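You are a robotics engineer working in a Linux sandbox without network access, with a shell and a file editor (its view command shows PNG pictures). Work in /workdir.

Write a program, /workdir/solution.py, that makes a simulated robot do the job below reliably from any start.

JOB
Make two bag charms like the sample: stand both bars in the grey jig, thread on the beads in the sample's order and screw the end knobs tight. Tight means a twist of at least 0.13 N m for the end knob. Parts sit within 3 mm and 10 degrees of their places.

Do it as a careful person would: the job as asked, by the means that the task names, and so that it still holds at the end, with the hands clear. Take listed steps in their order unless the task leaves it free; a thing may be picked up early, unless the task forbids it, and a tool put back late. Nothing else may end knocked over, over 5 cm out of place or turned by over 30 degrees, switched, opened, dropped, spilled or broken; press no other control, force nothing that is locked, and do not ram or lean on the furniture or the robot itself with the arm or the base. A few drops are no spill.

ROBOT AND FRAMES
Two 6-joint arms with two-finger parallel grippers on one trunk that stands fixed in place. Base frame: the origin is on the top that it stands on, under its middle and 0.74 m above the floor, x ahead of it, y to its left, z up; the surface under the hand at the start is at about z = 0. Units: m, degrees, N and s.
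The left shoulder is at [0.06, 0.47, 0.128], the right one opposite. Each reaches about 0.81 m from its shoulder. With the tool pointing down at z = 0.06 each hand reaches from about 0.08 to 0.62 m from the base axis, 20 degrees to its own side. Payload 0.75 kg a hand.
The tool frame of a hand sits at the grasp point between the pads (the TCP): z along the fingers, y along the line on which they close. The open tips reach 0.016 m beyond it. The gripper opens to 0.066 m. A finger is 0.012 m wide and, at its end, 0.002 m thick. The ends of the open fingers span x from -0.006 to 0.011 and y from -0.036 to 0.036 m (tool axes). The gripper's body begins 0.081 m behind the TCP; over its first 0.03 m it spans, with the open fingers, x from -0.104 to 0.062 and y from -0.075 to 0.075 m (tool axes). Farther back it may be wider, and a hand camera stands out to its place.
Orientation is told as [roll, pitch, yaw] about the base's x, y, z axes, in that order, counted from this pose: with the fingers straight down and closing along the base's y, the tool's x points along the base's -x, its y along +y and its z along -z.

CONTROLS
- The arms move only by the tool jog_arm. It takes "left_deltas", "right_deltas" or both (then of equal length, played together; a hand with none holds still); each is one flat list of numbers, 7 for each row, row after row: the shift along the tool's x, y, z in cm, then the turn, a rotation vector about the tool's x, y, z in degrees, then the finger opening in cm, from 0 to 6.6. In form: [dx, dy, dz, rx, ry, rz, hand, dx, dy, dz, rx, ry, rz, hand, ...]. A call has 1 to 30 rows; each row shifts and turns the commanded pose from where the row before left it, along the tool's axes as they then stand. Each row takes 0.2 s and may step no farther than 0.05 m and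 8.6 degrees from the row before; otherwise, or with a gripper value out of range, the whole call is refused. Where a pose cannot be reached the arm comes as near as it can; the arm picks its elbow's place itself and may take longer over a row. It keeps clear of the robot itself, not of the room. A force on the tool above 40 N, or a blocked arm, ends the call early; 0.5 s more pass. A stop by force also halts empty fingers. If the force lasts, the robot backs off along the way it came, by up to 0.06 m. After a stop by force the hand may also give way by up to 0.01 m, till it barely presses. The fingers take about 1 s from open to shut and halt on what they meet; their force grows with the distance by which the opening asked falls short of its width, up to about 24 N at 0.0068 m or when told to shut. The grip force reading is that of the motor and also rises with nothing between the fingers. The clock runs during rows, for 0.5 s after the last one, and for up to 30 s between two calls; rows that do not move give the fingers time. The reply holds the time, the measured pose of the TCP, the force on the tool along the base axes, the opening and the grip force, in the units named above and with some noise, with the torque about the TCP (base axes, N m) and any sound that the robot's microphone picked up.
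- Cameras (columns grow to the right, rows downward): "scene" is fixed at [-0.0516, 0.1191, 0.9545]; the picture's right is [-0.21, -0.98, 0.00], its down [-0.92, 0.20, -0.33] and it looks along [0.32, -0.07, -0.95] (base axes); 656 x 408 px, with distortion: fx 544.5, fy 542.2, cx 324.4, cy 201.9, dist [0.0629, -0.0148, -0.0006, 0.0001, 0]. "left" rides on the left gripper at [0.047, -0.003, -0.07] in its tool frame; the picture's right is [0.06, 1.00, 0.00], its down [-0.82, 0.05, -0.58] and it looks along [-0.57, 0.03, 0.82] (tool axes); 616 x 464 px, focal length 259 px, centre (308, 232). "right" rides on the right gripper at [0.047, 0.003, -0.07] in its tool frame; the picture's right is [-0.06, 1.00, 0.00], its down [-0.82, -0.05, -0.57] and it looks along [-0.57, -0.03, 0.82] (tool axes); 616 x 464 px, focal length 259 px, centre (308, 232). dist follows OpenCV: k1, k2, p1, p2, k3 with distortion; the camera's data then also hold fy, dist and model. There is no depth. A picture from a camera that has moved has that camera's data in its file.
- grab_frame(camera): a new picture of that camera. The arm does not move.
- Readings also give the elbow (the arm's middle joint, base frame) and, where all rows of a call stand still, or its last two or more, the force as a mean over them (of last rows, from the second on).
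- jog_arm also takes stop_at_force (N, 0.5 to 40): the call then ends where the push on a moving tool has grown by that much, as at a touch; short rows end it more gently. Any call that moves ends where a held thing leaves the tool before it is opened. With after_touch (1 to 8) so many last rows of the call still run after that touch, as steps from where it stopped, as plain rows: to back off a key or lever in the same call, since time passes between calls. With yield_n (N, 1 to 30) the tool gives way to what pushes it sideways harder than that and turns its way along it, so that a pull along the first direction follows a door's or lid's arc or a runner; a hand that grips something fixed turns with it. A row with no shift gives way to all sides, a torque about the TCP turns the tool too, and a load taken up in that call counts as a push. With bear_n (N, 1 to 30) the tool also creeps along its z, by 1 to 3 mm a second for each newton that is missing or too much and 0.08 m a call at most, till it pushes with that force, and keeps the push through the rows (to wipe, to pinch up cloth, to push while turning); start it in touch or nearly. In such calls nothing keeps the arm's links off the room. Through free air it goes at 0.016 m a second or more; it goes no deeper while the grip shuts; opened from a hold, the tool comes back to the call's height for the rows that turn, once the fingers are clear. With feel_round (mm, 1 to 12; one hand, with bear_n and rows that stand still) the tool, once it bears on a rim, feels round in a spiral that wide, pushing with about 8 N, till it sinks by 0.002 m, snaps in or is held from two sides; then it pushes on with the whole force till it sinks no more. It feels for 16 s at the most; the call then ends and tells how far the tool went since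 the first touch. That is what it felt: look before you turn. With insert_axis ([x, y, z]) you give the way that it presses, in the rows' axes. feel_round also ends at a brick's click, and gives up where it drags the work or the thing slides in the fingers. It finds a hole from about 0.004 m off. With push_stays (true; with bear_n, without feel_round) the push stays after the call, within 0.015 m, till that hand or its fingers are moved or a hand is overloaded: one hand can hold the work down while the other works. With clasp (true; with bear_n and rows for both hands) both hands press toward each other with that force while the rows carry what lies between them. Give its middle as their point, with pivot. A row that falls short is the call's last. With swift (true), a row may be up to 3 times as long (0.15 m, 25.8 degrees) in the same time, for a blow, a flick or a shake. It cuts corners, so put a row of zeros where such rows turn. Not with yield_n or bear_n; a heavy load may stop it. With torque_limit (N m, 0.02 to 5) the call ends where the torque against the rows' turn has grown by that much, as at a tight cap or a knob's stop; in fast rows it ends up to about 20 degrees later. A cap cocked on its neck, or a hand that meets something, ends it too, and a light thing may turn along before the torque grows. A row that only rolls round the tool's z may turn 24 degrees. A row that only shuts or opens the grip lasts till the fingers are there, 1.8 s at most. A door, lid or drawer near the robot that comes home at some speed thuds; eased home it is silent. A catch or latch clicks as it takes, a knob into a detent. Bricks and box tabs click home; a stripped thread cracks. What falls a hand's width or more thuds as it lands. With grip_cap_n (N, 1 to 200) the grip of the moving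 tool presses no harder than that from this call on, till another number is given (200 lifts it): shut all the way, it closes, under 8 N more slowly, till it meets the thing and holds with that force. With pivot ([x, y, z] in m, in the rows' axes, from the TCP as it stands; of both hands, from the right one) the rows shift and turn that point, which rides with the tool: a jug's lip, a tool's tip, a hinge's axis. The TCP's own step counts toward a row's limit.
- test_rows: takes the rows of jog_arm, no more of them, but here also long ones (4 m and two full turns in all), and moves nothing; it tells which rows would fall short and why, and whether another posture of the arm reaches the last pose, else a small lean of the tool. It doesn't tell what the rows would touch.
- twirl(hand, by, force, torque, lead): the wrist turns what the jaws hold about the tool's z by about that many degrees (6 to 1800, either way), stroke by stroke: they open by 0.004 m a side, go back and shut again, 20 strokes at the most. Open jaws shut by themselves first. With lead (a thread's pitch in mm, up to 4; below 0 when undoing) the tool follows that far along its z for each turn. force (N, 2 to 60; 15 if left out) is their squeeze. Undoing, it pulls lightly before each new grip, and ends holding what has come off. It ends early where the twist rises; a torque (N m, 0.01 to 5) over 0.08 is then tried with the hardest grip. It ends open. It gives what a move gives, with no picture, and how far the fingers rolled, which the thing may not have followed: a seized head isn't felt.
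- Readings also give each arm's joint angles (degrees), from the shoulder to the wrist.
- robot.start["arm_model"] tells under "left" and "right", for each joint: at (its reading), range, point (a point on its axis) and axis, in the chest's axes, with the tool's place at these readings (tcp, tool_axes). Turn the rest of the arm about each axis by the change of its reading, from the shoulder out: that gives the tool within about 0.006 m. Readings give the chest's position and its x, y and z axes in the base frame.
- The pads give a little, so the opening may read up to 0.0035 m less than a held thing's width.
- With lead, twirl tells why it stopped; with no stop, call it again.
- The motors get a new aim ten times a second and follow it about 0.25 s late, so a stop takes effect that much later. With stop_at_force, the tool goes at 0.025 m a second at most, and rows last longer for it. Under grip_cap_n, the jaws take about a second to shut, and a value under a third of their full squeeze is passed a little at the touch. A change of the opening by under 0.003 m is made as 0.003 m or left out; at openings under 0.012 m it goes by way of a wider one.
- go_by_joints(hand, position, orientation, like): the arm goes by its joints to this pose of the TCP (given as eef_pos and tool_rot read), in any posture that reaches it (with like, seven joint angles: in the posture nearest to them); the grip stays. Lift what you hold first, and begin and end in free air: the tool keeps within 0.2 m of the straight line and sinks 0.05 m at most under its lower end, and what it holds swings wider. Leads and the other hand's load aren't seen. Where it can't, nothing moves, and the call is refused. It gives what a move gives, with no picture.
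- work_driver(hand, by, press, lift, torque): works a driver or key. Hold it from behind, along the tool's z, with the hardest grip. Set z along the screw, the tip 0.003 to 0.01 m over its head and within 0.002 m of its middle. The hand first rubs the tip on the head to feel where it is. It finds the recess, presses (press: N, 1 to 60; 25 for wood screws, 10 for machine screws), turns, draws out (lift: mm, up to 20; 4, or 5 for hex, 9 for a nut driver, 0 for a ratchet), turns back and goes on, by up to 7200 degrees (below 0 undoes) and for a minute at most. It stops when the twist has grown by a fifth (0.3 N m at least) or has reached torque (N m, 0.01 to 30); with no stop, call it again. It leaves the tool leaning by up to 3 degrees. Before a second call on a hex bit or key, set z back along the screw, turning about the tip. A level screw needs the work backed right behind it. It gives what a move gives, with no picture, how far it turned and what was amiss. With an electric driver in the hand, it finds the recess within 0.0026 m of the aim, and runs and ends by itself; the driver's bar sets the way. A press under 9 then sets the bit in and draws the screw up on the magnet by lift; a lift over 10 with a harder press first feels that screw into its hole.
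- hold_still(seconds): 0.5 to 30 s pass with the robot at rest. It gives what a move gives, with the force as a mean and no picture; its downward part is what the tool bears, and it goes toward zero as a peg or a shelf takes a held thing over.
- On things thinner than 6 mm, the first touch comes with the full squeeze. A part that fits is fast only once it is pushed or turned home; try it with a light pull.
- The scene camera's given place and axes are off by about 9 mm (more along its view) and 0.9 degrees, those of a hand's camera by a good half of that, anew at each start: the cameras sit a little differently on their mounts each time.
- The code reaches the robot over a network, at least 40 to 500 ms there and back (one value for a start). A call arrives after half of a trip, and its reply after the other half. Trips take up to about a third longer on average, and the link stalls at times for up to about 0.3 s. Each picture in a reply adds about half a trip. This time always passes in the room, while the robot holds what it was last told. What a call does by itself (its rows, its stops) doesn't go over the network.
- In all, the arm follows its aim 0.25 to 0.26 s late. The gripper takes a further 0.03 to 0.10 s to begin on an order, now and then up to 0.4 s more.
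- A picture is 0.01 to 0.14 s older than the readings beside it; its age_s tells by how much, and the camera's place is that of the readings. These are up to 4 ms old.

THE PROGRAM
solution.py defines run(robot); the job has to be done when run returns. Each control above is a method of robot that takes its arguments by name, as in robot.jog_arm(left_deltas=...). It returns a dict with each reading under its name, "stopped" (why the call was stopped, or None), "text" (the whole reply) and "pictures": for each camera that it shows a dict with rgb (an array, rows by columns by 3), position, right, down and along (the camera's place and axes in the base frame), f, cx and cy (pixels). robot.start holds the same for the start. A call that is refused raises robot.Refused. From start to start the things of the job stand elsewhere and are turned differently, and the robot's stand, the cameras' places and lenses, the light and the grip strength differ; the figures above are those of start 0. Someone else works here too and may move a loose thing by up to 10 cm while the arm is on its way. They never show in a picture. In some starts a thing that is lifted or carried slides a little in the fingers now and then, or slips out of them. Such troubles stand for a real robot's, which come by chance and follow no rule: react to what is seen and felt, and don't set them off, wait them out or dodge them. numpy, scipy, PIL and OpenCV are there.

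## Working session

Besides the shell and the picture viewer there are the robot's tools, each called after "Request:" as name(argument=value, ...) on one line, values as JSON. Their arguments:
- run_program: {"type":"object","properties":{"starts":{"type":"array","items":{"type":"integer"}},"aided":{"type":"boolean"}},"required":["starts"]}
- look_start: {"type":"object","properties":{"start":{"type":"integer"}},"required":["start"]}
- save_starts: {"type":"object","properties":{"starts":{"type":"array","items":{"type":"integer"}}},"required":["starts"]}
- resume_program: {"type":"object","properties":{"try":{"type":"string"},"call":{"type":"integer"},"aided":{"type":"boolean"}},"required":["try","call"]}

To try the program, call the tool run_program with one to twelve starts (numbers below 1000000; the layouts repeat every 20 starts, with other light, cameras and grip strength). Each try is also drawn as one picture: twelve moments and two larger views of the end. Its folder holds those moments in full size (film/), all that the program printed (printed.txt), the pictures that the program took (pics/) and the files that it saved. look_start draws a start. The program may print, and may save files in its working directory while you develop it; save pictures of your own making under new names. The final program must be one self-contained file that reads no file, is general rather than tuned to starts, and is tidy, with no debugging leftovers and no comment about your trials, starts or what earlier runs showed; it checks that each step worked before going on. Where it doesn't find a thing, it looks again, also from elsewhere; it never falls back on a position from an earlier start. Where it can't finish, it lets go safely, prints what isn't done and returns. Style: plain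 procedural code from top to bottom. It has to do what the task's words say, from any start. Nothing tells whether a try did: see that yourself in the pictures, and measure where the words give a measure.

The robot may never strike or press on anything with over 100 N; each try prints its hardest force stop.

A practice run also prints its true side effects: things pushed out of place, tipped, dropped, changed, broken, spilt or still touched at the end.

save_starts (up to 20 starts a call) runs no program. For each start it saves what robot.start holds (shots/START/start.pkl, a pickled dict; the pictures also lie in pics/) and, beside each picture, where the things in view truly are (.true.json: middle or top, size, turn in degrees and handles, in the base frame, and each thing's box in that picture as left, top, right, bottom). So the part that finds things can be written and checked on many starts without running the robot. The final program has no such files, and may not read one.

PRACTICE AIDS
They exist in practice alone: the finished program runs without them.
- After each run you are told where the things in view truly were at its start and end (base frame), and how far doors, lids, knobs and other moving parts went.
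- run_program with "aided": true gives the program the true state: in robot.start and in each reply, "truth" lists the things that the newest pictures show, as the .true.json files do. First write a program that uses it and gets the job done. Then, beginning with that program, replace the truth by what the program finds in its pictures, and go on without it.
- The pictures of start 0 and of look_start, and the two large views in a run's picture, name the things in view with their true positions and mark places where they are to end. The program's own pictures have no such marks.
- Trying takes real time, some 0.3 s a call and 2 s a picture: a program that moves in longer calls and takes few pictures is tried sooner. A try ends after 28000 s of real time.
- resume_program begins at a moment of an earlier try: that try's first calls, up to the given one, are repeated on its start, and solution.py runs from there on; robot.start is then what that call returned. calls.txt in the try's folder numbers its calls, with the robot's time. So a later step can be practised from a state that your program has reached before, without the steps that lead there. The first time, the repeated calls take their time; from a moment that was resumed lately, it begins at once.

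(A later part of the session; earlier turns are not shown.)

```bash
cd /workdir && ls && wc -l src/* && cat build.sh && cat src/a_base.py src/b_motion.py src/b_motion2.py
```

```text
build.sh
crop.py
dbg.py
dev
ev.py
exp1.py
exp2.py
exp3.py
exp4.py
exp5.py
exp6.py
lib0.py
lib1.py
lint.py
mk.py
mont.py
off.py
p1.py
p2.py
pics
plot.py
pnp0.py
runs
shots
sol_038.py
solution.py
solution_015.py
src
src_bak1
src_bak2
src_bak3
src_bak4
src_bak5
start0
sub.py
t1.py
t2.py
t20.py
t21.py
t22.py
t23.py
t24.py
t25.py
t26.py
t27.py
t28.py
t29.py
t3.py
t30.py
t31.py
t32.py
t33.py
t34.py
t35.py
t36.py
t37.py
t38.py
t39.py
t4.py
t40.py
t41.py
t42.py
t43.py
t44.py
t45.py
t46.py
t47.py
t48.py
t49.py
t5.py
t50.py
t51.py
t52.py
t53.py
t54.py
t55.py
t56.py
t57.py
t58.py
t59.py
t6.py
t7.py
t8.py
t9.py
v
vis0.py
  235 src/a_base.py
   96 src/b_motion.py
  132 src/b_motion2.py
  190 src/c_vision.py
  242 src/d_things.py
  122 src/e_calib.py
  156 src/f_room.py
  164 src/g_bars.py
  143 src/h_pick.py
  224 src/i_thread.py
   94 src/j_job.py
 1798 total
#!/bin/bash
# build.sh final | build.sh [dev files...]
if [ "$1" = final ]; then cat src/[a-y]_*.py | grep -v '# dev$' > solution.py
else cat src/[a-y]_*.py dev/hooks.py "$@" > solution.py; fi
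python -c "import ast;ast.parse(open('solution.py').read())"
"""Make two bag charms like the sample.

The right hand stands the bars in the jig and screws on the knobs; the left hand threads the beads.
Both arms are first calibrated by looking at the jig, and every thing is measured with the hand's
own camera just before it is taken or put in place. Poses are 4 x 4 matrices, in metres and radians.
"""
from types import SimpleNamespace

import cv2
import numpy as np
from scipy import ndimage
from scipy.optimize import least_squares
from scipy.spatial.transform import Rotation

MM = 0.001
DEG = np.pi / 180
UP = np.array([0.0, 0.0, 1.0])
TOOL_DOWN = np.diag([-1.0, 1.0, -1.0])
JOINTS = [0, 1, 3, 4, 5, 6]
OPEN = 66 * MM
FINGERTIP, PAD_WIDTH = 16 * MM, 13 * MM
WRIST = 200 * MM
ROW_LIMITS = np.array([49 * MM, 8.4 * DEG])

BEADS_ON_A_BAR = 5
SKY = 0.185
LEANS = np.radians([0, 12, -12, 24, -24, 35, -35, 40])
WORK_MIDDLE, WORK_HALF_WIDTH = np.array([0.25, -0.04, 0.0]), 0.44

JIG_SIZE = np.array([140, 60, 24]) * MM
SLOT_SIZE = np.array([14.9, 4.8]) * MM
SLOT_PLACES = (-35 * MM, 35 * MM)
HOLDER_SIZE = np.array([100, 45, 22]) * MM
HOLDER_PLACES = (-25 * MM, 25 * MM)
SAMPLE_SIZE = np.array([60, 90, 26]) * MM
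PLATE_SIZE = np.array([6, 70, 150]) * MM
PLATE_PLACE = 24 * MM
SAMPLE_STACK = np.array([-6, 0, 24]) * MM
TRAY_FLOOR = 4 * MM

# A bar's frame lies in the middle of its collar's underside, with x along the tab's width.
COLLAR_RADIUS, COLLAR_HEIGHT = 7 * MM, 9 * MM
SHAFT_RADIUS, BAR_HEIGHT = 2 * MM, 82 * MM
BAR_GRIP, BAR_OPENING = 41 * MM, 24 * MM

# Each kind of round thing: its radius, its height, the radius of its flat ends and its hue.
KINDS = {
    "teal": (7.3 * MM, 14 * MM, 5.6 * MM, 175),
    "white": (8.05 * MM, 10 * MM, 6.5 * MM, None),
    "pink": (9.7 * MM, 16 * MM, 5.7 * MM, 338),
    "yellow": (8.05 * MM, 10 * MM, 6.5 * MM, 48),
    "blue": (8.35 * MM, 13 * MM, 5.3 * MM, 228),
    "red": (9.7 * MM, 16 * MM, 5.7 * MM, 1),
    "purple": (7.3 * MM, 14 * MM, 5.6 * MM, 272),
    "knob": (7.55 * MM, 16 * MM, 7.55 * MM, 37),
}
BEADS = [kind for kind in KINDS if kind != "knob"]
BORE_RADIUS, COUNTERSINK = 2.5 * MM, 1.3 * MM
KNOB_PROFILE = np.array([[6.6, -8], [7.6, -7], [7.6, 2], [6.9, 4.4], [4.3, 6.7], [0, 8]]) * MM
THREAD_START, THREAD_PITCH, THREAD_TURNS = 5.7 * MM, 0.7 * MM, 6
SCREWING_OPENING = 38 * MM
SNUG, TIGHT = 0.1, 0.13


class Trouble(Exception):
    """A step has not worked."""


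class Dropped(Trouble):
    """A held thing has left the fingers."""


class Hopeless(Trouble):
    """Trying again would not help."""


# ---------------------------------------------------------------- geometry

def pose(position=(0, 0, 0), axes=None):
    result = np.eye(4)
    result[:3, 3] = position
    if axes is not None:
        result[:3, :3] = axes
    return result


def rotation(vector):
    return cv2.Rodrigues(np.asarray(vector, float))[0]


def rotation_vector(axes):
    return Rotation.from_matrix(axes).as_rotvec()


def nudge(six):
    """The pose of a small shift (first three numbers) and turn (last three)."""
    return pose(six[:3], rotation(six[3:]))


def difference(start, end):
    """The shift and turn that lead from one pose to another, in the axes of the first."""
    step = inverse(start) @ end
    return np.r_[step[:3, 3], rotation_vector(step[:3, :3])]


def inverse(frame):
    return pose(-frame[:3, :3].T @ frame[:3, 3], frame[:3, :3].T)


def apply(frame, points):
    return np.asarray(points) @ frame[:3, :3].T + frame[:3, 3]


def shifted(frame, shift):
    return pose(frame[:3, 3] + shift, frame[:3, :3])


def unit(vectors):
    return vectors / np.maximum(np.linalg.norm(vectors, axis=-1, keepdims=True), 1e-12)


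def flat_pose(x, y, yaw, z=0.0):
    return pose([x, y, z], rotation(UP * yaw))


def level(frame, height):
    return flat_pose(frame[0, 3], frame[1, 3], heading(frame[:3, 0]), height)


def heading(vector):
    return np.arctan2(vector[1], vector[0])


def wrap(angle):
    return (angle + np.pi) % (2 * np.pi) - np.pi


def tool_axes(yaw, lean=0.0):
    """Tool axes with the camera looking towards yaw and the fingers leaning that way by lean."""
    return rotation(UP * yaw) @ rotation([0, -lean, 0]) @ TOOL_DOWN


def true_axes(columns):
    u, _, v = np.linalg.svd(np.array(columns, float).T)
    return u @ v


# ---------------------------------------------------------------- arm model

def read_pose(reply, name):
    turn = Rotation.from_euler("xyz", reply[name + "_tool_rot"], degrees=True)
    return pose(reply[name + "_eef_pos"], turn.as_matrix() @ TOOL_DOWN)


def told_camera(picture):
    return pose(picture["position"], true_axes([picture[key] for key in ("right", "down", "along")]))


def make_arm(robot, name, room):
    start = robot.start
    model = start["arm_model"][name]
    chest = np.array(start["chest position"])
    arm = SimpleNamespace(robot=robot, name=name, side=1 if name == "left" else -1, whites=[])
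    arm.room, arm.room_floor = room, SKY - 0.02
    arm.zero = np.radians(model["at"])[JOINTS]
    arm.limits = np.radians(model["range"])[JOINTS]
    arm.points = np.array(model["point"])[JOINTS] + chest
    arm.axes = unit(np.array(model["axis"])[JOINTS])
    arm.home = pose(model["tcp"] + chest, true_axes(model["tool_axes"]))
    arm.told_mount = inverse(read_pose(start, name)) @ told_camera(start["pictures"][name])
    arm.mount = arm.told_mount
    arm.offsets = np.zeros(6)
    arm.base = np.eye(4)
    arm.lead = np.zeros(6)
    arm.grip, arm.holding, arm.source = OPEN, None, None
    take_readings(arm, start)
    return arm


def forward(arm, joints):
    """The tool's pose and its Jacobian at these joint angles, by the robot's own model."""
    frame = np.eye(4)
    axes, points = [], []
    for axis, point, angle in zip(arm.axes, arm.points, joints - arm.zero):
        axes.append(frame[:3, :3] @ axis)
        points.append(apply(frame, point))
        turn = rotation(axis * angle)
        frame = frame @ pose(point - turn @ point, turn)
    tool = frame @ arm.home
    return tool, np.vstack([np.cross(axes, tool[:3, 3] - np.array(points)).T, np.transpose(axes)])


def solve_joints(arm, goal, joints):
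    """Joint angles near the given ones at which the robot's own model reaches the goal, or None."""
    for _ in range(30):
        tool, jacobian = forward(arm, joints)
        miss = np.r_[goal[:3, 3] - tool[:3, 3], rotation_vector(goal[:3, :3] @ tool[:3, :3].T)]
        if np.abs(miss).max() < 1e-5:
            return joints
        step = np.linalg.solve(jacobian.T @ jacobian + 1e-6 * np.eye(6), jacobian.T @ miss)
        joints = joints + step * min(1.0, 0.4 / np.abs(step).max())
    return None


def take_readings(arm, reply):
    coarse = np.radians(reply[arm.name + "_joint angles"])[JOINTS]
    fine = solve_joints(arm, read_pose(reply, arm.name), coarse)
    arm.joints = coarse if fine is None else fine
    arm.width = reply[arm.name + "_grip_width"]
    arm.force = np.array(reply.get(arm.name + "_mean force", reply[arm.name + "_force"]))


def tool_pose(arm, joints=None):
    """Where the tool truly is, by the calibration."""
    return arm.base @ forward(arm, (arm.joints if joints is None else joints) + arm.offsets)[0]


def solve_true(arm, goal, joints):
    found = solve_joints(arm, inverse(arm.base) @ goal, joints + arm.offsets)
    return None if found is None else found - arm.offsets


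def joints_for(arm, goal, spare=0.0):
    """The joint readings at which the tool truly has this pose, or None unless it is in reach with this to spare."""
    wrist = apply(inverse(arm.base) @ goal, [0, 0, -WRIST]) - arm.points[1]
    if not 0.14 + spare < np.linalg.norm(wrist) < 0.602 - spare:
        return None
    roll = arm.side * wrap(heading(goal[:3, 1]) - np.pi / 2 - heading(wrist))
    joints = solve_true(arm, goal, np.array([-arm.side * heading(wrist), 15 * DEG, 80 * DEG, 0, 75 * DEG, roll]))
    if joints is None:
        return None
    joints[5] = wrap(joints[5])
    margins = np.r_[joints - arm.limits[:, 0], arm.limits[:, 1] - joints,
                    joints[4] - 11 * DEG, 79 * DEG - abs(joints[3])]
    return joints if margins.min() > 2.5 * DEG + spare / WRIST else None


# ---------------------------------------------------------------- moving

def control(arm, name, **arguments):
    reply = getattr(arm.robot, name)(**arguments)
    take_readings(arm, reply)
    if arm.holding and reply["stopped"]:
        take_readings(arm, arm.robot.hold_still(seconds=0.5))
    if arm.holding and arm.width < (1.2 * MM if arm.holding == "bar" else 9 * MM):
        lost, arm.holding, arm.lead = arm.holding, None, np.zeros(6)
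        raise Dropped(f"a {lost} part has slipped out of the {arm.name} hand")
    return reply


def send_rows(arm, steps, **options):
    rows = [np.r_[step[:3] * 100, step[3:] / DEG, arm.grip * 100] for step in steps]
    return control(arm, "jog_arm", **{arm.name + "_deltas": np.ravel(rows).tolist()}, **options)


def friction_band(joints):
    """How far the command must lead each joint before it moves; for the shoulder this grows with the reach."""
    return np.radians([0.1, 0.55, 0.4, 0.22, 0.25, 0.08]) + [0, 0.008 * joints[1], 0, 0, 0, 0]


def send_aims(arm, aims, last_lead, **options):
    """Take the commanded pose through these joint angles, and keep track of how far it leads the arm."""
    before, steps = arm.joints, []
    for start, end in zip([arm.joints + arm.lead] + aims, aims):
        for count in range(1, 100):
            frames = [forward(arm, joints)[0] for joints in np.linspace(start, end, count + 1)]
            parts = np.array([difference(*pair) for pair in zip(frames, frames[1:])])
            if np.all(np.linalg.norm(parts.reshape(-1, 2, 3), axis=2) < ROW_LIMITS):
                break
        steps.extend(parts)
    for first in range(0, len(steps), 30):
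        if send_rows(arm, steps[first:first + 30], **options)["stopped"]:
            arm.lead = np.zeros(6)
            return False
    dragged = (arm.joints - before) * np.sign(last_lead) > 0.3 * DEG
    band = friction_band(arm.joints)
    left_over = np.clip(aims[-1] - arm.joints, -1.3 * band, 1.3 * band)
    arm.lead = np.where(dragged & (np.abs(last_lead) > 0.9 * band), last_lead, left_over)
    return True


def line_path(arm, start, goal, step):
    """Joint angles that carry the tool along a straight line, while it turns as the joints allow."""
    ends = [tool_pose(arm, start), tool_pose(arm, goal)]
    turning = [tool_pose(arm, start + (goal - start) * share) for share in np.linspace(0, 1, 5)]
    turn = max(np.linalg.norm(difference(*pair)[3:]) for pair in zip(turning, turning[1:])) * 4
    count = int(1.3 * max(np.linalg.norm(ends[1][:3, 3] - ends[0][:3, 3]) / step, turn / (7 * DEG))) + 1
    path = []
    for share in np.arange(1, count + 1) / count:
        share -= 0.3 * np.sin(2 * np.pi * share) / (2 * np.pi)
        joints = start + (goal - start) * share
        frame = pose(ends[0][:3, 3] * (1 - share) + ends[1][:3, 3] * share, tool_pose(arm, joints)[:3, :3])
        straight = solve_true(arm, frame, joints)
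        path.append(joints if straight is None else straight)
    return path


def move(arm, *goals, step=42 * MM, **options):
    """Move the tool through these poses. The command leads each joint by its friction band."""
    joints, lead, aims = arm.joints, arm.lead, []
    for goal in goals:
        target = joints_for(arm, goal)
        if target is None:
            raise Trouble(f"the {arm.name} hand cannot reach {np.round(goal[:3, 3], 3)}")
        for point in line_path(arm, joints, target, step):
            change = point - joints
            share = np.minimum(np.abs(change) / (0.1 * DEG), 1)
            lead = lead + (np.sign(change) * friction_band(point) - lead) * share
            joints = point
            aims.append(joints + lead)
    return send_aims(arm, aims, lead, **options)


def miss_of(arm, goal):
    return tool_pose(arm)[:3, 3] - goal[:3, 3]


def settle(arm, goal, tolerance, tries):
    for _ in range(tries):
        if np.linalg.norm(miss_of(arm, goal) * [1, 1, 0.5]) < tolerance or not move(arm, goal):
            break


def relax(arm):
    """Take the strain off the joints, so that the arm does not creep."""
    send_aims(arm, [arm.joints], np.zeros(6))


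def set_grip(arm, opening, **options):
    arm.grip, arm.holding = opening, None
    return send_rows(arm, [np.zeros(6)], **options)


# ---------------------------------------------------------------- keeping clear

def hand_boxes(opening, overhang=0.0):
    """Boxes in the tool's frame that hold the fingers, a thing that juts out of them, the body and the camera."""
    depths = np.array([0, 10, 22, 36, 52, 72, 97]) * MM
    boxes = []
    for near, far in zip(depths, depths[1:]):
        side = min(opening / 2 + 2 * MM + 0.48 * far, 75 * MM)
        boxes.append([[-6 * MM - 0.38 * far, -side, FINGERTIP - far], [9 * MM + 0.15 * far, side, FINGERTIP - near]])
    boxes.append([[-8 * MM, -8 * MM, 0], [8 * MM + overhang / 2, 8 * MM, FINGERTIP + overhang]])
    boxes.append([[-0.104, -0.075, -0.2], [0.062, 0.075, -0.081]])
    boxes.append([[0.045, -0.023, -0.09], [0.066, 0.023, -0.058]])
    boxes.append([[0.03, -0.023, -0.102], [0.078, 0.023, -0.07]])
    return np.array(boxes)


def lowest_point(frame, boxes):
    return frame[2, 3] + np.minimum(boxes[:, 0] * frame[2, :3], boxes[:, 1] * frame[2, :3]).sum(axis=1).min()


def clearance(frame, boxes, points):
    """How far the hand is from the nearest of these points; below zero, how deep it is in them."""
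    near = points[np.linalg.norm(points - frame[:3, 3], axis=1) < 0.22]
    local = apply(inverse(frame), near)[:, None]
    outside = np.maximum(boxes[:, 0] - local, local - boxes[:, 1])
    gaps = np.linalg.norm(np.maximum(outside, 0), axis=2) + np.minimum(outside.max(axis=2), 0)
    return gaps.min(initial=0.1)


def obstacles(room, *left_out):
    return np.vstack([np.zeros((0, 3))] + [points for name, points in room.items() if name not in left_out])


def block_points(frame, size, middle=(0, 0)):
    """Points all over a block that stands on the table."""
    spans = [np.linspace(-side / 2, side / 2, int(side / 0.012) + 2) for side in size]
    points = np.stack(np.meshgrid(*spans), axis=-1).reshape(-1, 3) + [*middle, size[2] / 2 - frame[2, 3]]
    return apply(frame, points)


def post_points(place, radius, top):
    heights = np.arange(top, 0, -0.01)
    ring = radius * np.array([[np.cos(angle), np.sin(angle)] for angle in np.arange(6) * np.pi / 3])
    return np.array([[*(place[:2] + offset), height] for offset in ring for height in heights])


def raised(arm, frame, height):
    """The pose at this height over the given one, or nearer to the shoulder where that is out of reach."""
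    inward = unit((arm.points[1] - frame[:3, 3]) * [1, 1, 0])
    for pull in np.arange(0, 0.2, 0.015):
        higher = shifted(frame, UP * max(height - frame[2, 3], 0) + inward * pull)
        if joints_for(arm, higher) is not None:
            return higher
    return None


def lift(arm, rise):
    """Raise the hand by this much."""
    frame = tool_pose(arm)
    goal = raised(arm, frame, frame[2, 3] + rise)
    if goal is None:
        send_rows(arm, [np.r_[frame[2, :3] * rise / 5, 0, 0, 0]] * 5)
    else:
        move(arm, goal)


def lower(arm, goal_at, heights):
    for height in heights:
        move(arm, goal_at(height))


def travel(arm, goal, overhang=0.0):
    """Go up, across and down to the goal, as low as the things on the way allow."""
    boxes = hand_boxes(max(arm.grip, arm.width), overhang)
    points = obstacles(arm.room)
    start = tool_pose(arm)
    best = None
    for height in [max(start[2, 3], goal[2, 3]), 0.1, 0.135, 0.17, 0.205, 0.24, 0.28]:
        if height < max(start[2, 3], goal[2, 3]):
            continue
        stops = [raised(arm, start, height), raised(arm, goal, height)]
        if any(stop is None for stop in stops):
            continue
        way = [tool_pose(arm, joints) for joints in line_path(arm, *(joints_for(arm, stop) for stop in stops), 0.02)]
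        room = min(min(clearance(frame, boxes, points), lowest_point(frame, boxes) - arm.room_floor) for frame in way)
        if best is None or room > best[0]:
            best = room, stops
        if room > 15 * MM:
            break
    stops = [] if best is None else [stop for stop, end in zip(best[1], (start, goal))
                                     if np.linalg.norm(stop[:3, 3] - end[:3, 3]) > 5 * MM]
    if not move(arm, *stops, goal):
        raise Trouble(f"the {arm.name} hand was stopped on its way")


def park(arm):
    travel(arm, pose([0.32, arm.side * 0.4, 0.29], tool_axes(0)))


def choose(arm, options, opening, *left_out, spare=8 * MM):
    """The option whose poses are all in reach and that costs least, counting tight places and a stretched arm."""
    boxes, points = hand_boxes(opening), obstacles(arm.room, *left_out)
    best, least = None, np.inf
    for option in sorted(options, key=lambda option: option.cost):
        if option.cost > least:
            break
        room = min(min(clearance(frame, boxes, points), lowest_point(frame, boxes[-3:]) - 8 * MM)
                   for frame in option.poses)
        cost = option.cost + (max(0.0, 14 * MM - room) / (6 * MM)) ** 2
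        if room > 0 and cost < least:
            joints = [joints_for(arm, frame, spare) for frame in option.poses]
            if all(angles is not None for angles in joints):
                cost += max(0.0, 32 * DEG - min(angles[2] for angles in joints)) / (15 * DEG)
                if cost < least:
                    best, least = option, cost
                    best.room = room  # dev
    if best is not None:
        best.cost = least
        if hasattr(best, 'lean'): say('  chose cost %.2f room %.0f' % (least, best.room / MM), {k: round(v / DEG) for k, v in vars(best).items() if k in ('yaw', 'lean')})  # dev
    return best


def cheapest(plans):
    return min((plan for plan in plans if plan is not None), key=lambda plan: plan.cost, default=None)


def yaws_from(arm, place, step=15 * DEG):
    """All headings for the hand over this place, each with its turn away from straight outward."""
    outward = heading(place - arm.points[1])
    return [(outward + turn, abs(turn)) for turn in np.arange(-165 * DEG, 166 * DEG, step)]
```

```bash
cd /workdir && cat src/c_vision.py src/d_things.py
```

```text
# ---------------------------------------------------------------- measuring in pictures

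def look(arm):
    return make_view(arm, arm.robot.grab_frame(camera=arm.name)["pictures"][arm.name])


def table_colour(rgb):
    colours = rgb[::4, ::4].reshape(-1, 3)
    grey = colours.mean(axis=1)
    bright = (grey > np.percentile(grey, 60)) & (colours.max(axis=1) <= max(250, np.percentile(colours, 70)))
    return np.median(colours[bright] / grey[bright, None], axis=0) * np.median(grey[bright])


def make_view(arm, picture):
    """A picture with its camera. Colours are scaled so that the table is white, with the value 1."""
    view = SimpleNamespace(arm=arm, focal=picture["f"], grip=arm.width)
    view.centre = np.array([picture["cx"], picture["cy"]]) - 0.5
    rgb = np.asarray(picture["rgb"], np.float32)
    if len(arm.whites) < 12:
        arm.whites.append(table_colour(rgb))
    view.rgb = cv2.GaussianBlur(rgb / np.median(arm.whites, axis=0), (0, 0), 0.7)
    view.grey = view.rgb.mean(axis=2)
    view.warmth = view.rgb[..., 0] - view.rgb[..., 2]
    joints = solve_joints(arm, told_camera(picture) @ inverse(arm.told_mount), arm.joints)
    view.joints = arm.joints if joints is None else joints
    place_view(view)
    view.free = beside_fingers(view)
    return view


def beside_fingers(view):
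    """A mask of the pixels that the fingers do not hide."""
    corners = np.array([[7.5, 0, 16], [7.5, 3, 16], [-6, 0, 16], [-6, 3, 16], [13, 3, -34], [15, 50, -34],
                        [-30, 5, -52], [0, 8, -75], [20, 60, -70]]) * MM + [0, view.grip / 2, 0]
    mask = np.ones(view.grey.shape, np.float32)
    for side in (-1, 1):
        pixels = project(view, apply(view.tool, corners * [1, side, 1]))
        cv2.fillConvexPoly(mask, cv2.convexHull(np.round(pixels).astype(np.int32)), 0)
    return cv2.erode(mask, np.ones((7, 7), np.uint8))


def place_view(view):
    view.tool = tool_pose(view.arm, view.joints)
    view.camera = view.tool @ view.arm.mount


def project(view, points):
    seen = apply(inverse(view.camera), points)
    return seen[..., :2] / np.maximum(seen[..., 2:], 1e-3) * view.focal + view.centre


def sight_lines(view, pixels):
    flat = (np.asarray(pixels, float) - view.centre) / view.focal
    return unit(np.concatenate([flat, np.ones(flat.shape[:-1] + (1,))], -1)) @ view.camera[:3, :3].T


def on_level(view, pixels, height):
    """The points at this height that the pixels show."""
    lines = sight_lines(view, pixels)
    return view.camera[:3, 3] + lines * (height - view.camera[2, 3]) / np.minimum(lines[..., 2:], -1e-3)


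def sample(image, pixels):
    pixels = np.asarray(pixels, np.float32)
    rows = pixels.reshape(-1, pixels.shape[-2], 2)
    values = cv2.remap(image, rows, None, cv2.INTER_LINEAR, borderMode=cv2.BORDER_REPLICATE)
    return values.reshape(pixels.shape[:-1] + image.shape[2:])


def in_picture(view, pixels, margin=0):
    size = np.array(view.rgb.shape[1::-1]) - 1
    return np.all((pixels >= margin) & (pixels <= size - margin), axis=-1)


def find_edges(image, pixels, normals, reach, least, share):
    """Going along each normal, the offset of the first edge with at least this share of the strongest."""
    steps = np.arange(-reach - 1, reach + 1.1, 0.5)
    lines = pixels[:, None] + normals[:, None] * steps[:, None]
    along = normals[:, None, ::-1] * [-1, 1]
    profile = np.mean([sample(image, lines + along * k) for k in (-1, 0, 1)], axis=0)
    change = profile[:, 2:] - profile[:, :-2]
    slope = np.linalg.norm(change, axis=2) if image.ndim == 3 else -change
    inner = slope[:, 1:-1]
    peak = (inner >= slope[:, :-2]) & (inner > slope[:, 2:])
    peak &= inner > np.maximum(share * inner.max(axis=1, keepdims=True), least)
    rows, at = np.arange(len(pixels)), peak.argmax(axis=1) + 1
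    before, top, after = slope[rows, at - 1], slope[rows, at], slope[rows, at + 1]
    fraction = (before - after) / np.minimum(before - 2 * top + after, -1e-6)
    return steps[at + 1] + 0.25 * np.clip(fraction, -1, 1), peak.any(axis=1)


def fit_outline(view, image, outline, guess, spread, reaches, least, share, in_hand=False):
    """Move a thing from its guessed pose until its outline lies on the edges in the image.

    outline(eye) gives points of the outline and directions that lead out of it, both in the thing's
    own frame, for an eye at that place. spread tells how far the guess may be off, along and about
    the thing's own axes.
    """
    frame = guess
    prior = np.diag(1 / np.square(spread))
    for reach in reaches:
        points, outward = outline(apply(inverse(frame), view.camera[:3, 3]))
        pixels = project(view, apply(frame, points))
        normals = edge_normals(view, frame, points, outward)
        shown = in_picture(view, pixels, reach + 2)
        if not in_hand:
            shown &= sample(view.free, pixels) > 0.99
        offsets, found = find_edges(image, pixels, normals, reach, least, share)
        found &= shown
        edges = pixels + normals * offsets[:, None]
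        for _ in range(4):
            misses = np.sum((edges - project(view, apply(frame, points))) * normals, axis=1)
            weights = found / (1 + np.square(misses / max(0.4, reach / 5))) ** 2 / max(0.5, reach / 3) ** 2
            slopes = outline_slopes(view, frame, points, normals)
            knowledge = slopes.T @ (slopes * weights[:, None])
            pull = slopes.T @ (weights * misses) + prior @ difference(frame, guess)
            frame = frame @ nudge(np.linalg.solve(knowledge + prior, pull))
    good = found & (np.abs(misses) < 0.7)
    return SimpleNamespace(pose=frame, knowledge=knowledge, good=good, shown=shown,
                           score=good.sum() / max(shown.sum(), 1), pixels=pixels, edges=edges)


def best_shift(view, outline, frame, shifts):
    """The frame moved by the shift that lays most of the outline on edges, and how well it does so."""
    points, outward = outline(apply(inverse(frame), view.camera[:3, 3]))
    normals = 1.2 * edge_normals(view, frame, points, outward)
    pixels = project(view, apply(frame, points) + shifts[:, None])
    change = np.linalg.norm(sample(view.rgb, pixels + normals) - sample(view.rgb, pixels - normals), axis=2)
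    scores = np.mean(change / (change + 0.06), axis=1)
    return shifted(frame, shifts[scores.argmax()]), scores.max()


def edge_normals(view, frame, points, outward):
    """The picture's normals to an outline whose outward directions stand square to the sight lines."""
    seen = inverse(view.camera) @ frame
    return unit((outward @ seen[:3, :3].T)[:, :2])


def outline_slopes(view, frame, points, normals):
    """How far each point moves along its normal in the picture when the thing is nudged."""
    seen = inverse(view.camera) @ frame
    at = apply(seen, points)
    gradient = np.c_[normals, -np.sum(normals * at[:, :2], axis=1) / at[:, 2]] * view.focal / at[:, 2:]
    gradient = gradient @ seen[:3, :3]
    return np.c_[gradient, np.cross(points, gradient)]


def straight_edge(eye, start, end, inside, step):
    """Outline points along a straight edge of a face; inside is any point of that face."""
    start, end = np.asarray(start, float), np.asarray(end, float)
    count = max(2, int(np.linalg.norm(end - start) / step))
    points = start + np.outer((np.arange(count) + 1) / (count + 1), end - start)
    outward = unit(np.cross(end - start, start - eye))
    outward *= np.sign(outward @ (start - inside))
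    return points, np.tile(outward, (count, 1))


def rectangle(eye, middle, size, step, hole=False):
    corners = [middle + np.array([x * size[0], y * size[1], 0]) / 2
               for x, y in ((1, 1), (-1, 1), (-1, -1), (1, -1))]
    points, outward = joined(straight_edge(eye, corners[k - 1], corners[k], middle, step) for k in range(4))
    return points, -outward if hole else outward


def round_outline(eye, profile, count=40):
    """The outline of a turned body about the z axis; its profile lists radii and heights."""
    across = unit(np.cross(eye, [0, 1e-3, 1]))
    angles = (np.arange(count) + 0.5) * 2 * np.pi / count
    outward = np.outer(np.cos(angles), across) + np.outer(np.sin(angles), unit(np.cross(eye, across)))
    for _ in range(3):
        sideways = np.linalg.norm(outward[:, :2], axis=1, keepdims=True)
        radius, height = profile[np.argmax(np.c_[sideways, outward[:, 2]] @ profile.T, axis=1)].T
        points = np.c_[unit(outward[:, :2]) * radius[:, None], height]
        lines = unit(points - eye)
        outward = unit(outward - lines * np.sum(outward * lines, axis=1, keepdims=True))
    return points, outward


def circle(eye, radius, height, count=16):
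    angles = np.arange(count) * 2 * np.pi / count
    spokes = np.c_[np.cos(angles), np.sin(angles), np.zeros(count)]
    points = spokes * radius + UP * height
    outward = unit(np.cross(np.cross(UP, spokes), points - eye))
    return points, outward * np.sign(np.sum(outward * spokes, axis=1, keepdims=True))


def joined(outlines):
    return tuple(np.vstack(part) for part in zip(*outlines))


# ---------------------------------------------------------------- the jig, the holder and the sample

def warm_mask(view):
    return view.warmth > 0.2 * (view.rgb[..., 0] + view.rgb[..., 2]) + 0.03


def block_guesses(view, mask, size):
    """A pose for each patch of the mask that is about as large as a block of this size.

    A block's frame lies in the middle of its top.
    """
    mask = cv2.morphologyEx(mask.astype(np.uint8), cv2.MORPH_OPEN, np.ones((5, 5), np.uint8))
    guesses = []
    for contour in cv2.findContours(mask, cv2.RETR_EXTERNAL, cv2.CHAIN_APPROX_NONE)[0]:
        points = on_level(view, contour[:, 0], 0.7 * size[2])[:, :2]
        middle, sides, angle = cv2.minAreaRect((points / MM).astype(np.float32))
        short, long = np.sort(sides) * MM / np.sort(size[:2])
        near = np.linalg.norm(np.array(middle) * MM - view.camera[:2, 3]) < 0.45
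        if near and 0.6 < short < 2 and 0.7 < long < 1.6:
            guesses += [flat_pose(*np.array(middle) * MM, (angle + turn) * DEG, size[2]) for turn in (0, 90)]
    return guesses


def fit_jig(view, guess, spread, reaches, slots=SLOT_PLACES):
    def outline(eye):
        holes = [rectangle(eye, np.array([x, 0, 0]), SLOT_SIZE, 2.4 * MM, hole=True) for x in slots]
        return joined([rectangle(eye, np.zeros(3), JIG_SIZE, 3.5 * MM)] + holes)
    return fit_outline(view, np.dstack([view.warmth, 0.2 * view.grey]), outline, guess, spread, reaches, 0.008, 0.5)


def find_jig(view, spread, slots=SLOT_PLACES):
    """Find the jig anywhere in the picture by its bluish tint."""
    tint = cv2.GaussianBlur(view.warmth / (view.grey + 0.05), (0, 0), 1.5)
    fits = [fit_jig(view, guess @ nudge([0, 0, 0, roll * spread[3], 0, 0]), spread, (14, 8, 5, 3, 2, 2), slots)
            for limit in (-0.035, -0.06)
            for guess in block_guesses(view, (tint < limit) & (view.grey > 0.25), JIG_SIZE)
            for roll in (0, -1.5, 1.5)]
    best = max(fits, key=lambda fit: fit.good.sum(), default=None)
    return best if best is not None and best.score > 0.7 and best.good.mean() > 0.55 else None


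def fit_block(view, size, guess, spread, reaches):
    def outline(eye):
        return rectangle(eye, np.zeros(3), size, 3 * MM)
    return fit_outline(view, view.warmth, outline, guess, spread, reaches, 0.02, 0.5)


def wooden_blocks(view, size):
    """Fits of a block of this size to each patch of wood in the picture, the best first."""
    spread = np.array([10 * MM, 10 * MM, 1.5 * MM, 0.5 * DEG, 0.5 * DEG, 20 * DEG])
    fits = [fit_block(view, size, guess, spread, (12, 8, 5, 3, 2))
            for guess in block_guesses(view, warm_mask(view), size)]
    return sorted((fit for fit in fits if fit.shown.mean() > 0.85), key=lambda fit: -fit.score)


def find_holder(view):
    fits = wooden_blocks(view, HOLDER_SIZE)
    return level(fits[0].pose, HOLDER_SIZE[2]) if fits and fits[0].score > 0.72 else None


def find_sample(view):
    """The frame of the sample's foot, with x towards its dark back plate."""
    for fit in wooden_blocks(view, SAMPLE_SIZE):
        for turn in (0, np.pi):
            frame = level(fit.pose, SAMPLE_SIZE[2]) @ flat_pose(0, 0, turn)
            face = [[PLATE_PLACE, y * MM, z * MM] for y in (-28, -20, 20, 28) for z in range(15, 110, 10)]
            pixels = project(view, apply(frame, face))
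            dark = (sample(view.grey, pixels) < 0.55) & (np.abs(sample(view.warmth, pixels)) < 0.08)
            if fit.score > 0.5 and dark.mean() > 0.8:
                return frame
    return None


# ---------------------------------------------------------------- bars

def bar_shows(view, slot, lowest):
    """Whether the picture shows a bar upright in this slot, from this height up."""
    heights = np.linspace(lowest, BAR_HEIGHT - 3 * MM, 12)
    side = unit(np.cross(slot[:3, 3] - view.camera[:3, 3], UP))
    pixels = project(view, apply(slot, np.outer(heights, UP))[:, None] + np.outer(np.arange(-2, 3) * 0.7 * MM, side))
    golden = looks_like(sample(view.rgb, pixels), "knob", 25).any(axis=1)
    return golden.mean() > 0.6


def goldness(view):
    red, green, blue = np.moveaxis(view.rgb, -1, 0)
    return np.clip((np.minimum(red, 1.3 * green) - blue) / (red + blue + 0.1) / 0.3, 0, 1)


def tip_outline(eye):
    """The outline of a bar's threaded end, whose frame lies at the very tip."""
    end = np.array([[SHAFT_RADIUS, -30 * MM], [SHAFT_RADIUS, -2 * MM], [0.9 * MM, 0]])
    points, outward = round_outline(eye, end, 24)
    cap = points[:, 2] > -3 * MM
    sides = np.outer(np.tile([-1, 1], 5), unit(np.cross(eye, UP)))
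    flanks = sides * SHAFT_RADIUS - np.outer(np.repeat(np.arange(3, 8), 2) * MM, UP)
    return np.vstack([points[cap], flanks]), np.vstack([outward[cap], sides])


def collar_outline(eye):
    """The near side of the lower rim of a bar's collar."""
    points, outward = circle(eye, COLLAR_RADIUS, 0, 48)
    near = unit(points) @ unit(eye * [1, 1, 0]) > 0.3
    return points[near], outward[near]


def gold_shift(view, outline, place, shifts, least):
    """The one of these shifts by which the picture shows this golden outline beside the place, or None."""
    points, outward = outline(view.camera[:3, 3] - place)
    normals = 1.2 * edge_normals(view, pose(place), points, outward)
    pixels = project(view, place + points + shifts[:, None])
    image = goldness(view)
    scores = np.mean(sample(image, pixels - normals) - sample(image, pixels + normals), axis=1)
    say('  ' + outline.__name__[:-8] + ' %.2f' % scores.max(), shifts[scores.argmax()] / MM)  # dev
    return shifts[scores.argmax()] if scores.max() > least else None


# ---------------------------------------------------------------- beads and knobs

def hue_of(colours):
    red, green, blue = np.moveaxis(colours, -1, 0)
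    return np.degrees(np.arctan2(np.sqrt(3) * (green - blue), 2 * red - green - blue))


def coloured(colours):
    return np.ptp(colours, axis=-1) > 0.25 * colours.max(axis=-1) + 0.04


def looks_like(colours, kind, tolerance=14):
    if kind == "white":
        return ~coloured(colours)
    return coloured(colours) & (np.abs(wrap((hue_of(colours) - KINDS[kind][3]) * DEG)) < tolerance * DEG)


def kind_of(colour):
    """The kind of coloured thing whose hue is nearest to that of this colour."""
    return min((kind for kind in KINDS if kind != "white"),
               key=lambda kind: abs(wrap((hue_of(colour) - KINDS[kind][3]) * DEG)))


def read_stack(view, foot, count):
    """The kinds of so many beads that lie on one another from this point up, and how sure the least sure is."""
    found, sure = [], 1.0
    for _ in range(count):
        shares = {kind: side_share(view, foot, kind) for kind in BEADS}
        found.append(max(shares, key=shares.get))
        sure = min(sure, shares[found[-1]])
        foot = foot + UP * KINDS[found[-1]][1]
    return found, min(sure, 2 * side_share(view, foot + UP * 2 * MM, "knob"))


def side_share(view, foot, kind):
    """How much of the near side of a thing that stands on this point has the colour of its kind."""
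    radius, height = KINDS[kind][:2]
    sight = unit(foot + UP * height / 2 - view.camera[:3, 3])
    side = unit(np.cross(sight, UP))
    points = [foot + UP * height / 2 + radius * (down * np.cross(sight, side) + across * side)
              for down in (0.4, 0.55, 0.7) for across in (-0.4, -0.2, 0, 0.2, 0.4)]
    colours = sample(view.rgb, project(view, points))
    return np.mean(looks_like(colours, kind) & (colours.mean(axis=1) > (0.3 if kind == "white" else 0)))


def round_patches(view, mask):
    """The roundish patches of a mask that are about as large as a bead or a knob."""
    found = []
    for contour in cv2.findContours(mask.astype(np.uint8), cv2.RETR_EXTERNAL, cv2.CHAIN_APPROX_NONE)[0]:
        hull = cv2.convexHull(contour)
        moments = cv2.moments(hull)
        if moments["m00"] < 25 or cv2.contourArea(contour) < 0.6 * moments["m00"]:
            continue
        pixel = np.array([moments["m10"], moments["m01"]]) / moments["m00"]
        distance = np.linalg.norm(on_level(view, pixel, 10 * MM) - view.camera[:3, 3])
        radii = np.linalg.norm(sight_lines(view, hull[:, 0]) - sight_lines(view, pixel), axis=1) * distance
        whole = np.all(in_picture(view, hull[:, 0], 1)) and sample(view.free, hull[:, 0]).min() > 0
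        if whole and distance < 0.5 and 5.5 * MM < radii.max() < 13.5 * MM and radii.min() > 0.45 * radii.max():
            inside = np.argwhere(cv2.fillConvexPoly(np.zeros(mask.shape, np.uint8), hull, 1))
            around = sample(view.rgb, pixel + (hull[:, 0] - pixel) * 1.6)
            found.append(SimpleNamespace(pixel=pixel, colours=view.rgb[inside[:, 0], inside[:, 1]],
                                         around=np.median(around, axis=0)))
    return found


def things_in(view):
    """The beads and knobs that the picture shows, each with its kind and its pose."""
    ground = cv2.resize(cv2.medianBlur(np.uint8(np.clip(view.grey[::4, ::4], 0, 1) * 255), 25), view.grey.shape[::-1])
    bright = (view.grey > ground / 255 * 1.6) & (view.grey > 0.45)
    found = []
    for patch in round_patches(view, coloured(view.rgb) | bright):
        tinted = patch.colours[coloured(patch.colours)]
        kind = kind_of(np.median(tinted, axis=0)) if len(tinted) > 0.2 * len(patch.colours) else "white"
        on_tray = patch.around.mean() < 0.58
        if kind in ("yellow", "knob"):
            kind = "yellow" if hue_of(np.median(tinted, axis=0)) > (40 if on_tray else 45) else "knob"
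        if not coloured(patch.around) and (on_tray or kind != "white"):
            floor = TRAY_FLOOR if on_tray and kind != "knob" else 0.0
            height = floor + KINDS[kind][1] / 2
            found.append(SimpleNamespace(kind=kind, height=height, pose=pose(on_level(view, patch.pixel, height))))
    return found


def profile_of(kind):
    """Radii and heights along the side of a round thing, whose frame lies in its middle."""
    radius, height, end, _ = KINDS[kind]
    if kind == "knob":
        return KNOB_PROFILE
    if height < 1.3 * radius:
        rounding = radius - end
        return np.array([[end, -height / 2], [radius, rounding - height / 2],
                         [radius, height / 2 - rounding], [end, height / 2]])
    shares = np.linspace(-1, 1, 15)
    return np.c_[np.sqrt(radius ** 2 - (radius ** 2 - end ** 2) * shares ** 2), shares * height / 2]


def outline_of(kind, bore=True):
    profile = profile_of(kind)

    def outline(eye):
        parts = [round_outline(eye, profile)]
        if bore and kind != "knob" and abs(unit(eye)[2]) > 0.55:
            parts.append(circle(eye, BORE_RADIUS, np.sign(eye[2]) * (profile[-1, 1] - COUNTERSINK)))
        return joined(parts)
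    return outline


def fit_round(view, kind, guess, shifts, spread, bore=True):
    """Fit a bead or a knob, starting from the best of these shifts; colour tells how much of it has its colour."""
    outline = outline_of(kind, bore)
    start, strength = best_shift(view, outline, guess, shifts)
    fit = fit_outline(view, view.rgb, outline, start, spread, (2.5, 2, 1.5), 0.012, 0.6, in_hand=True)
    middle = project(view, fit.pose[:3, 3])
    inner = middle + (fit.pixels[:40] - middle) * np.array([0.55, 0.8])[:, None, None]
    fit.colour = looks_like(sample(view.rgb, inner), kind).mean()
    fit.strength = strength
    return fit


def grid(first, first_reach, second, second_reach, step=0.6 * MM):
    """Shifts along two directions."""
    return np.array([first * a + second * b for a in np.arange(-first_reach, first_reach + step / 2, step)
                     for b in np.arange(-second_reach, second_reach + step / 2, step)])
```

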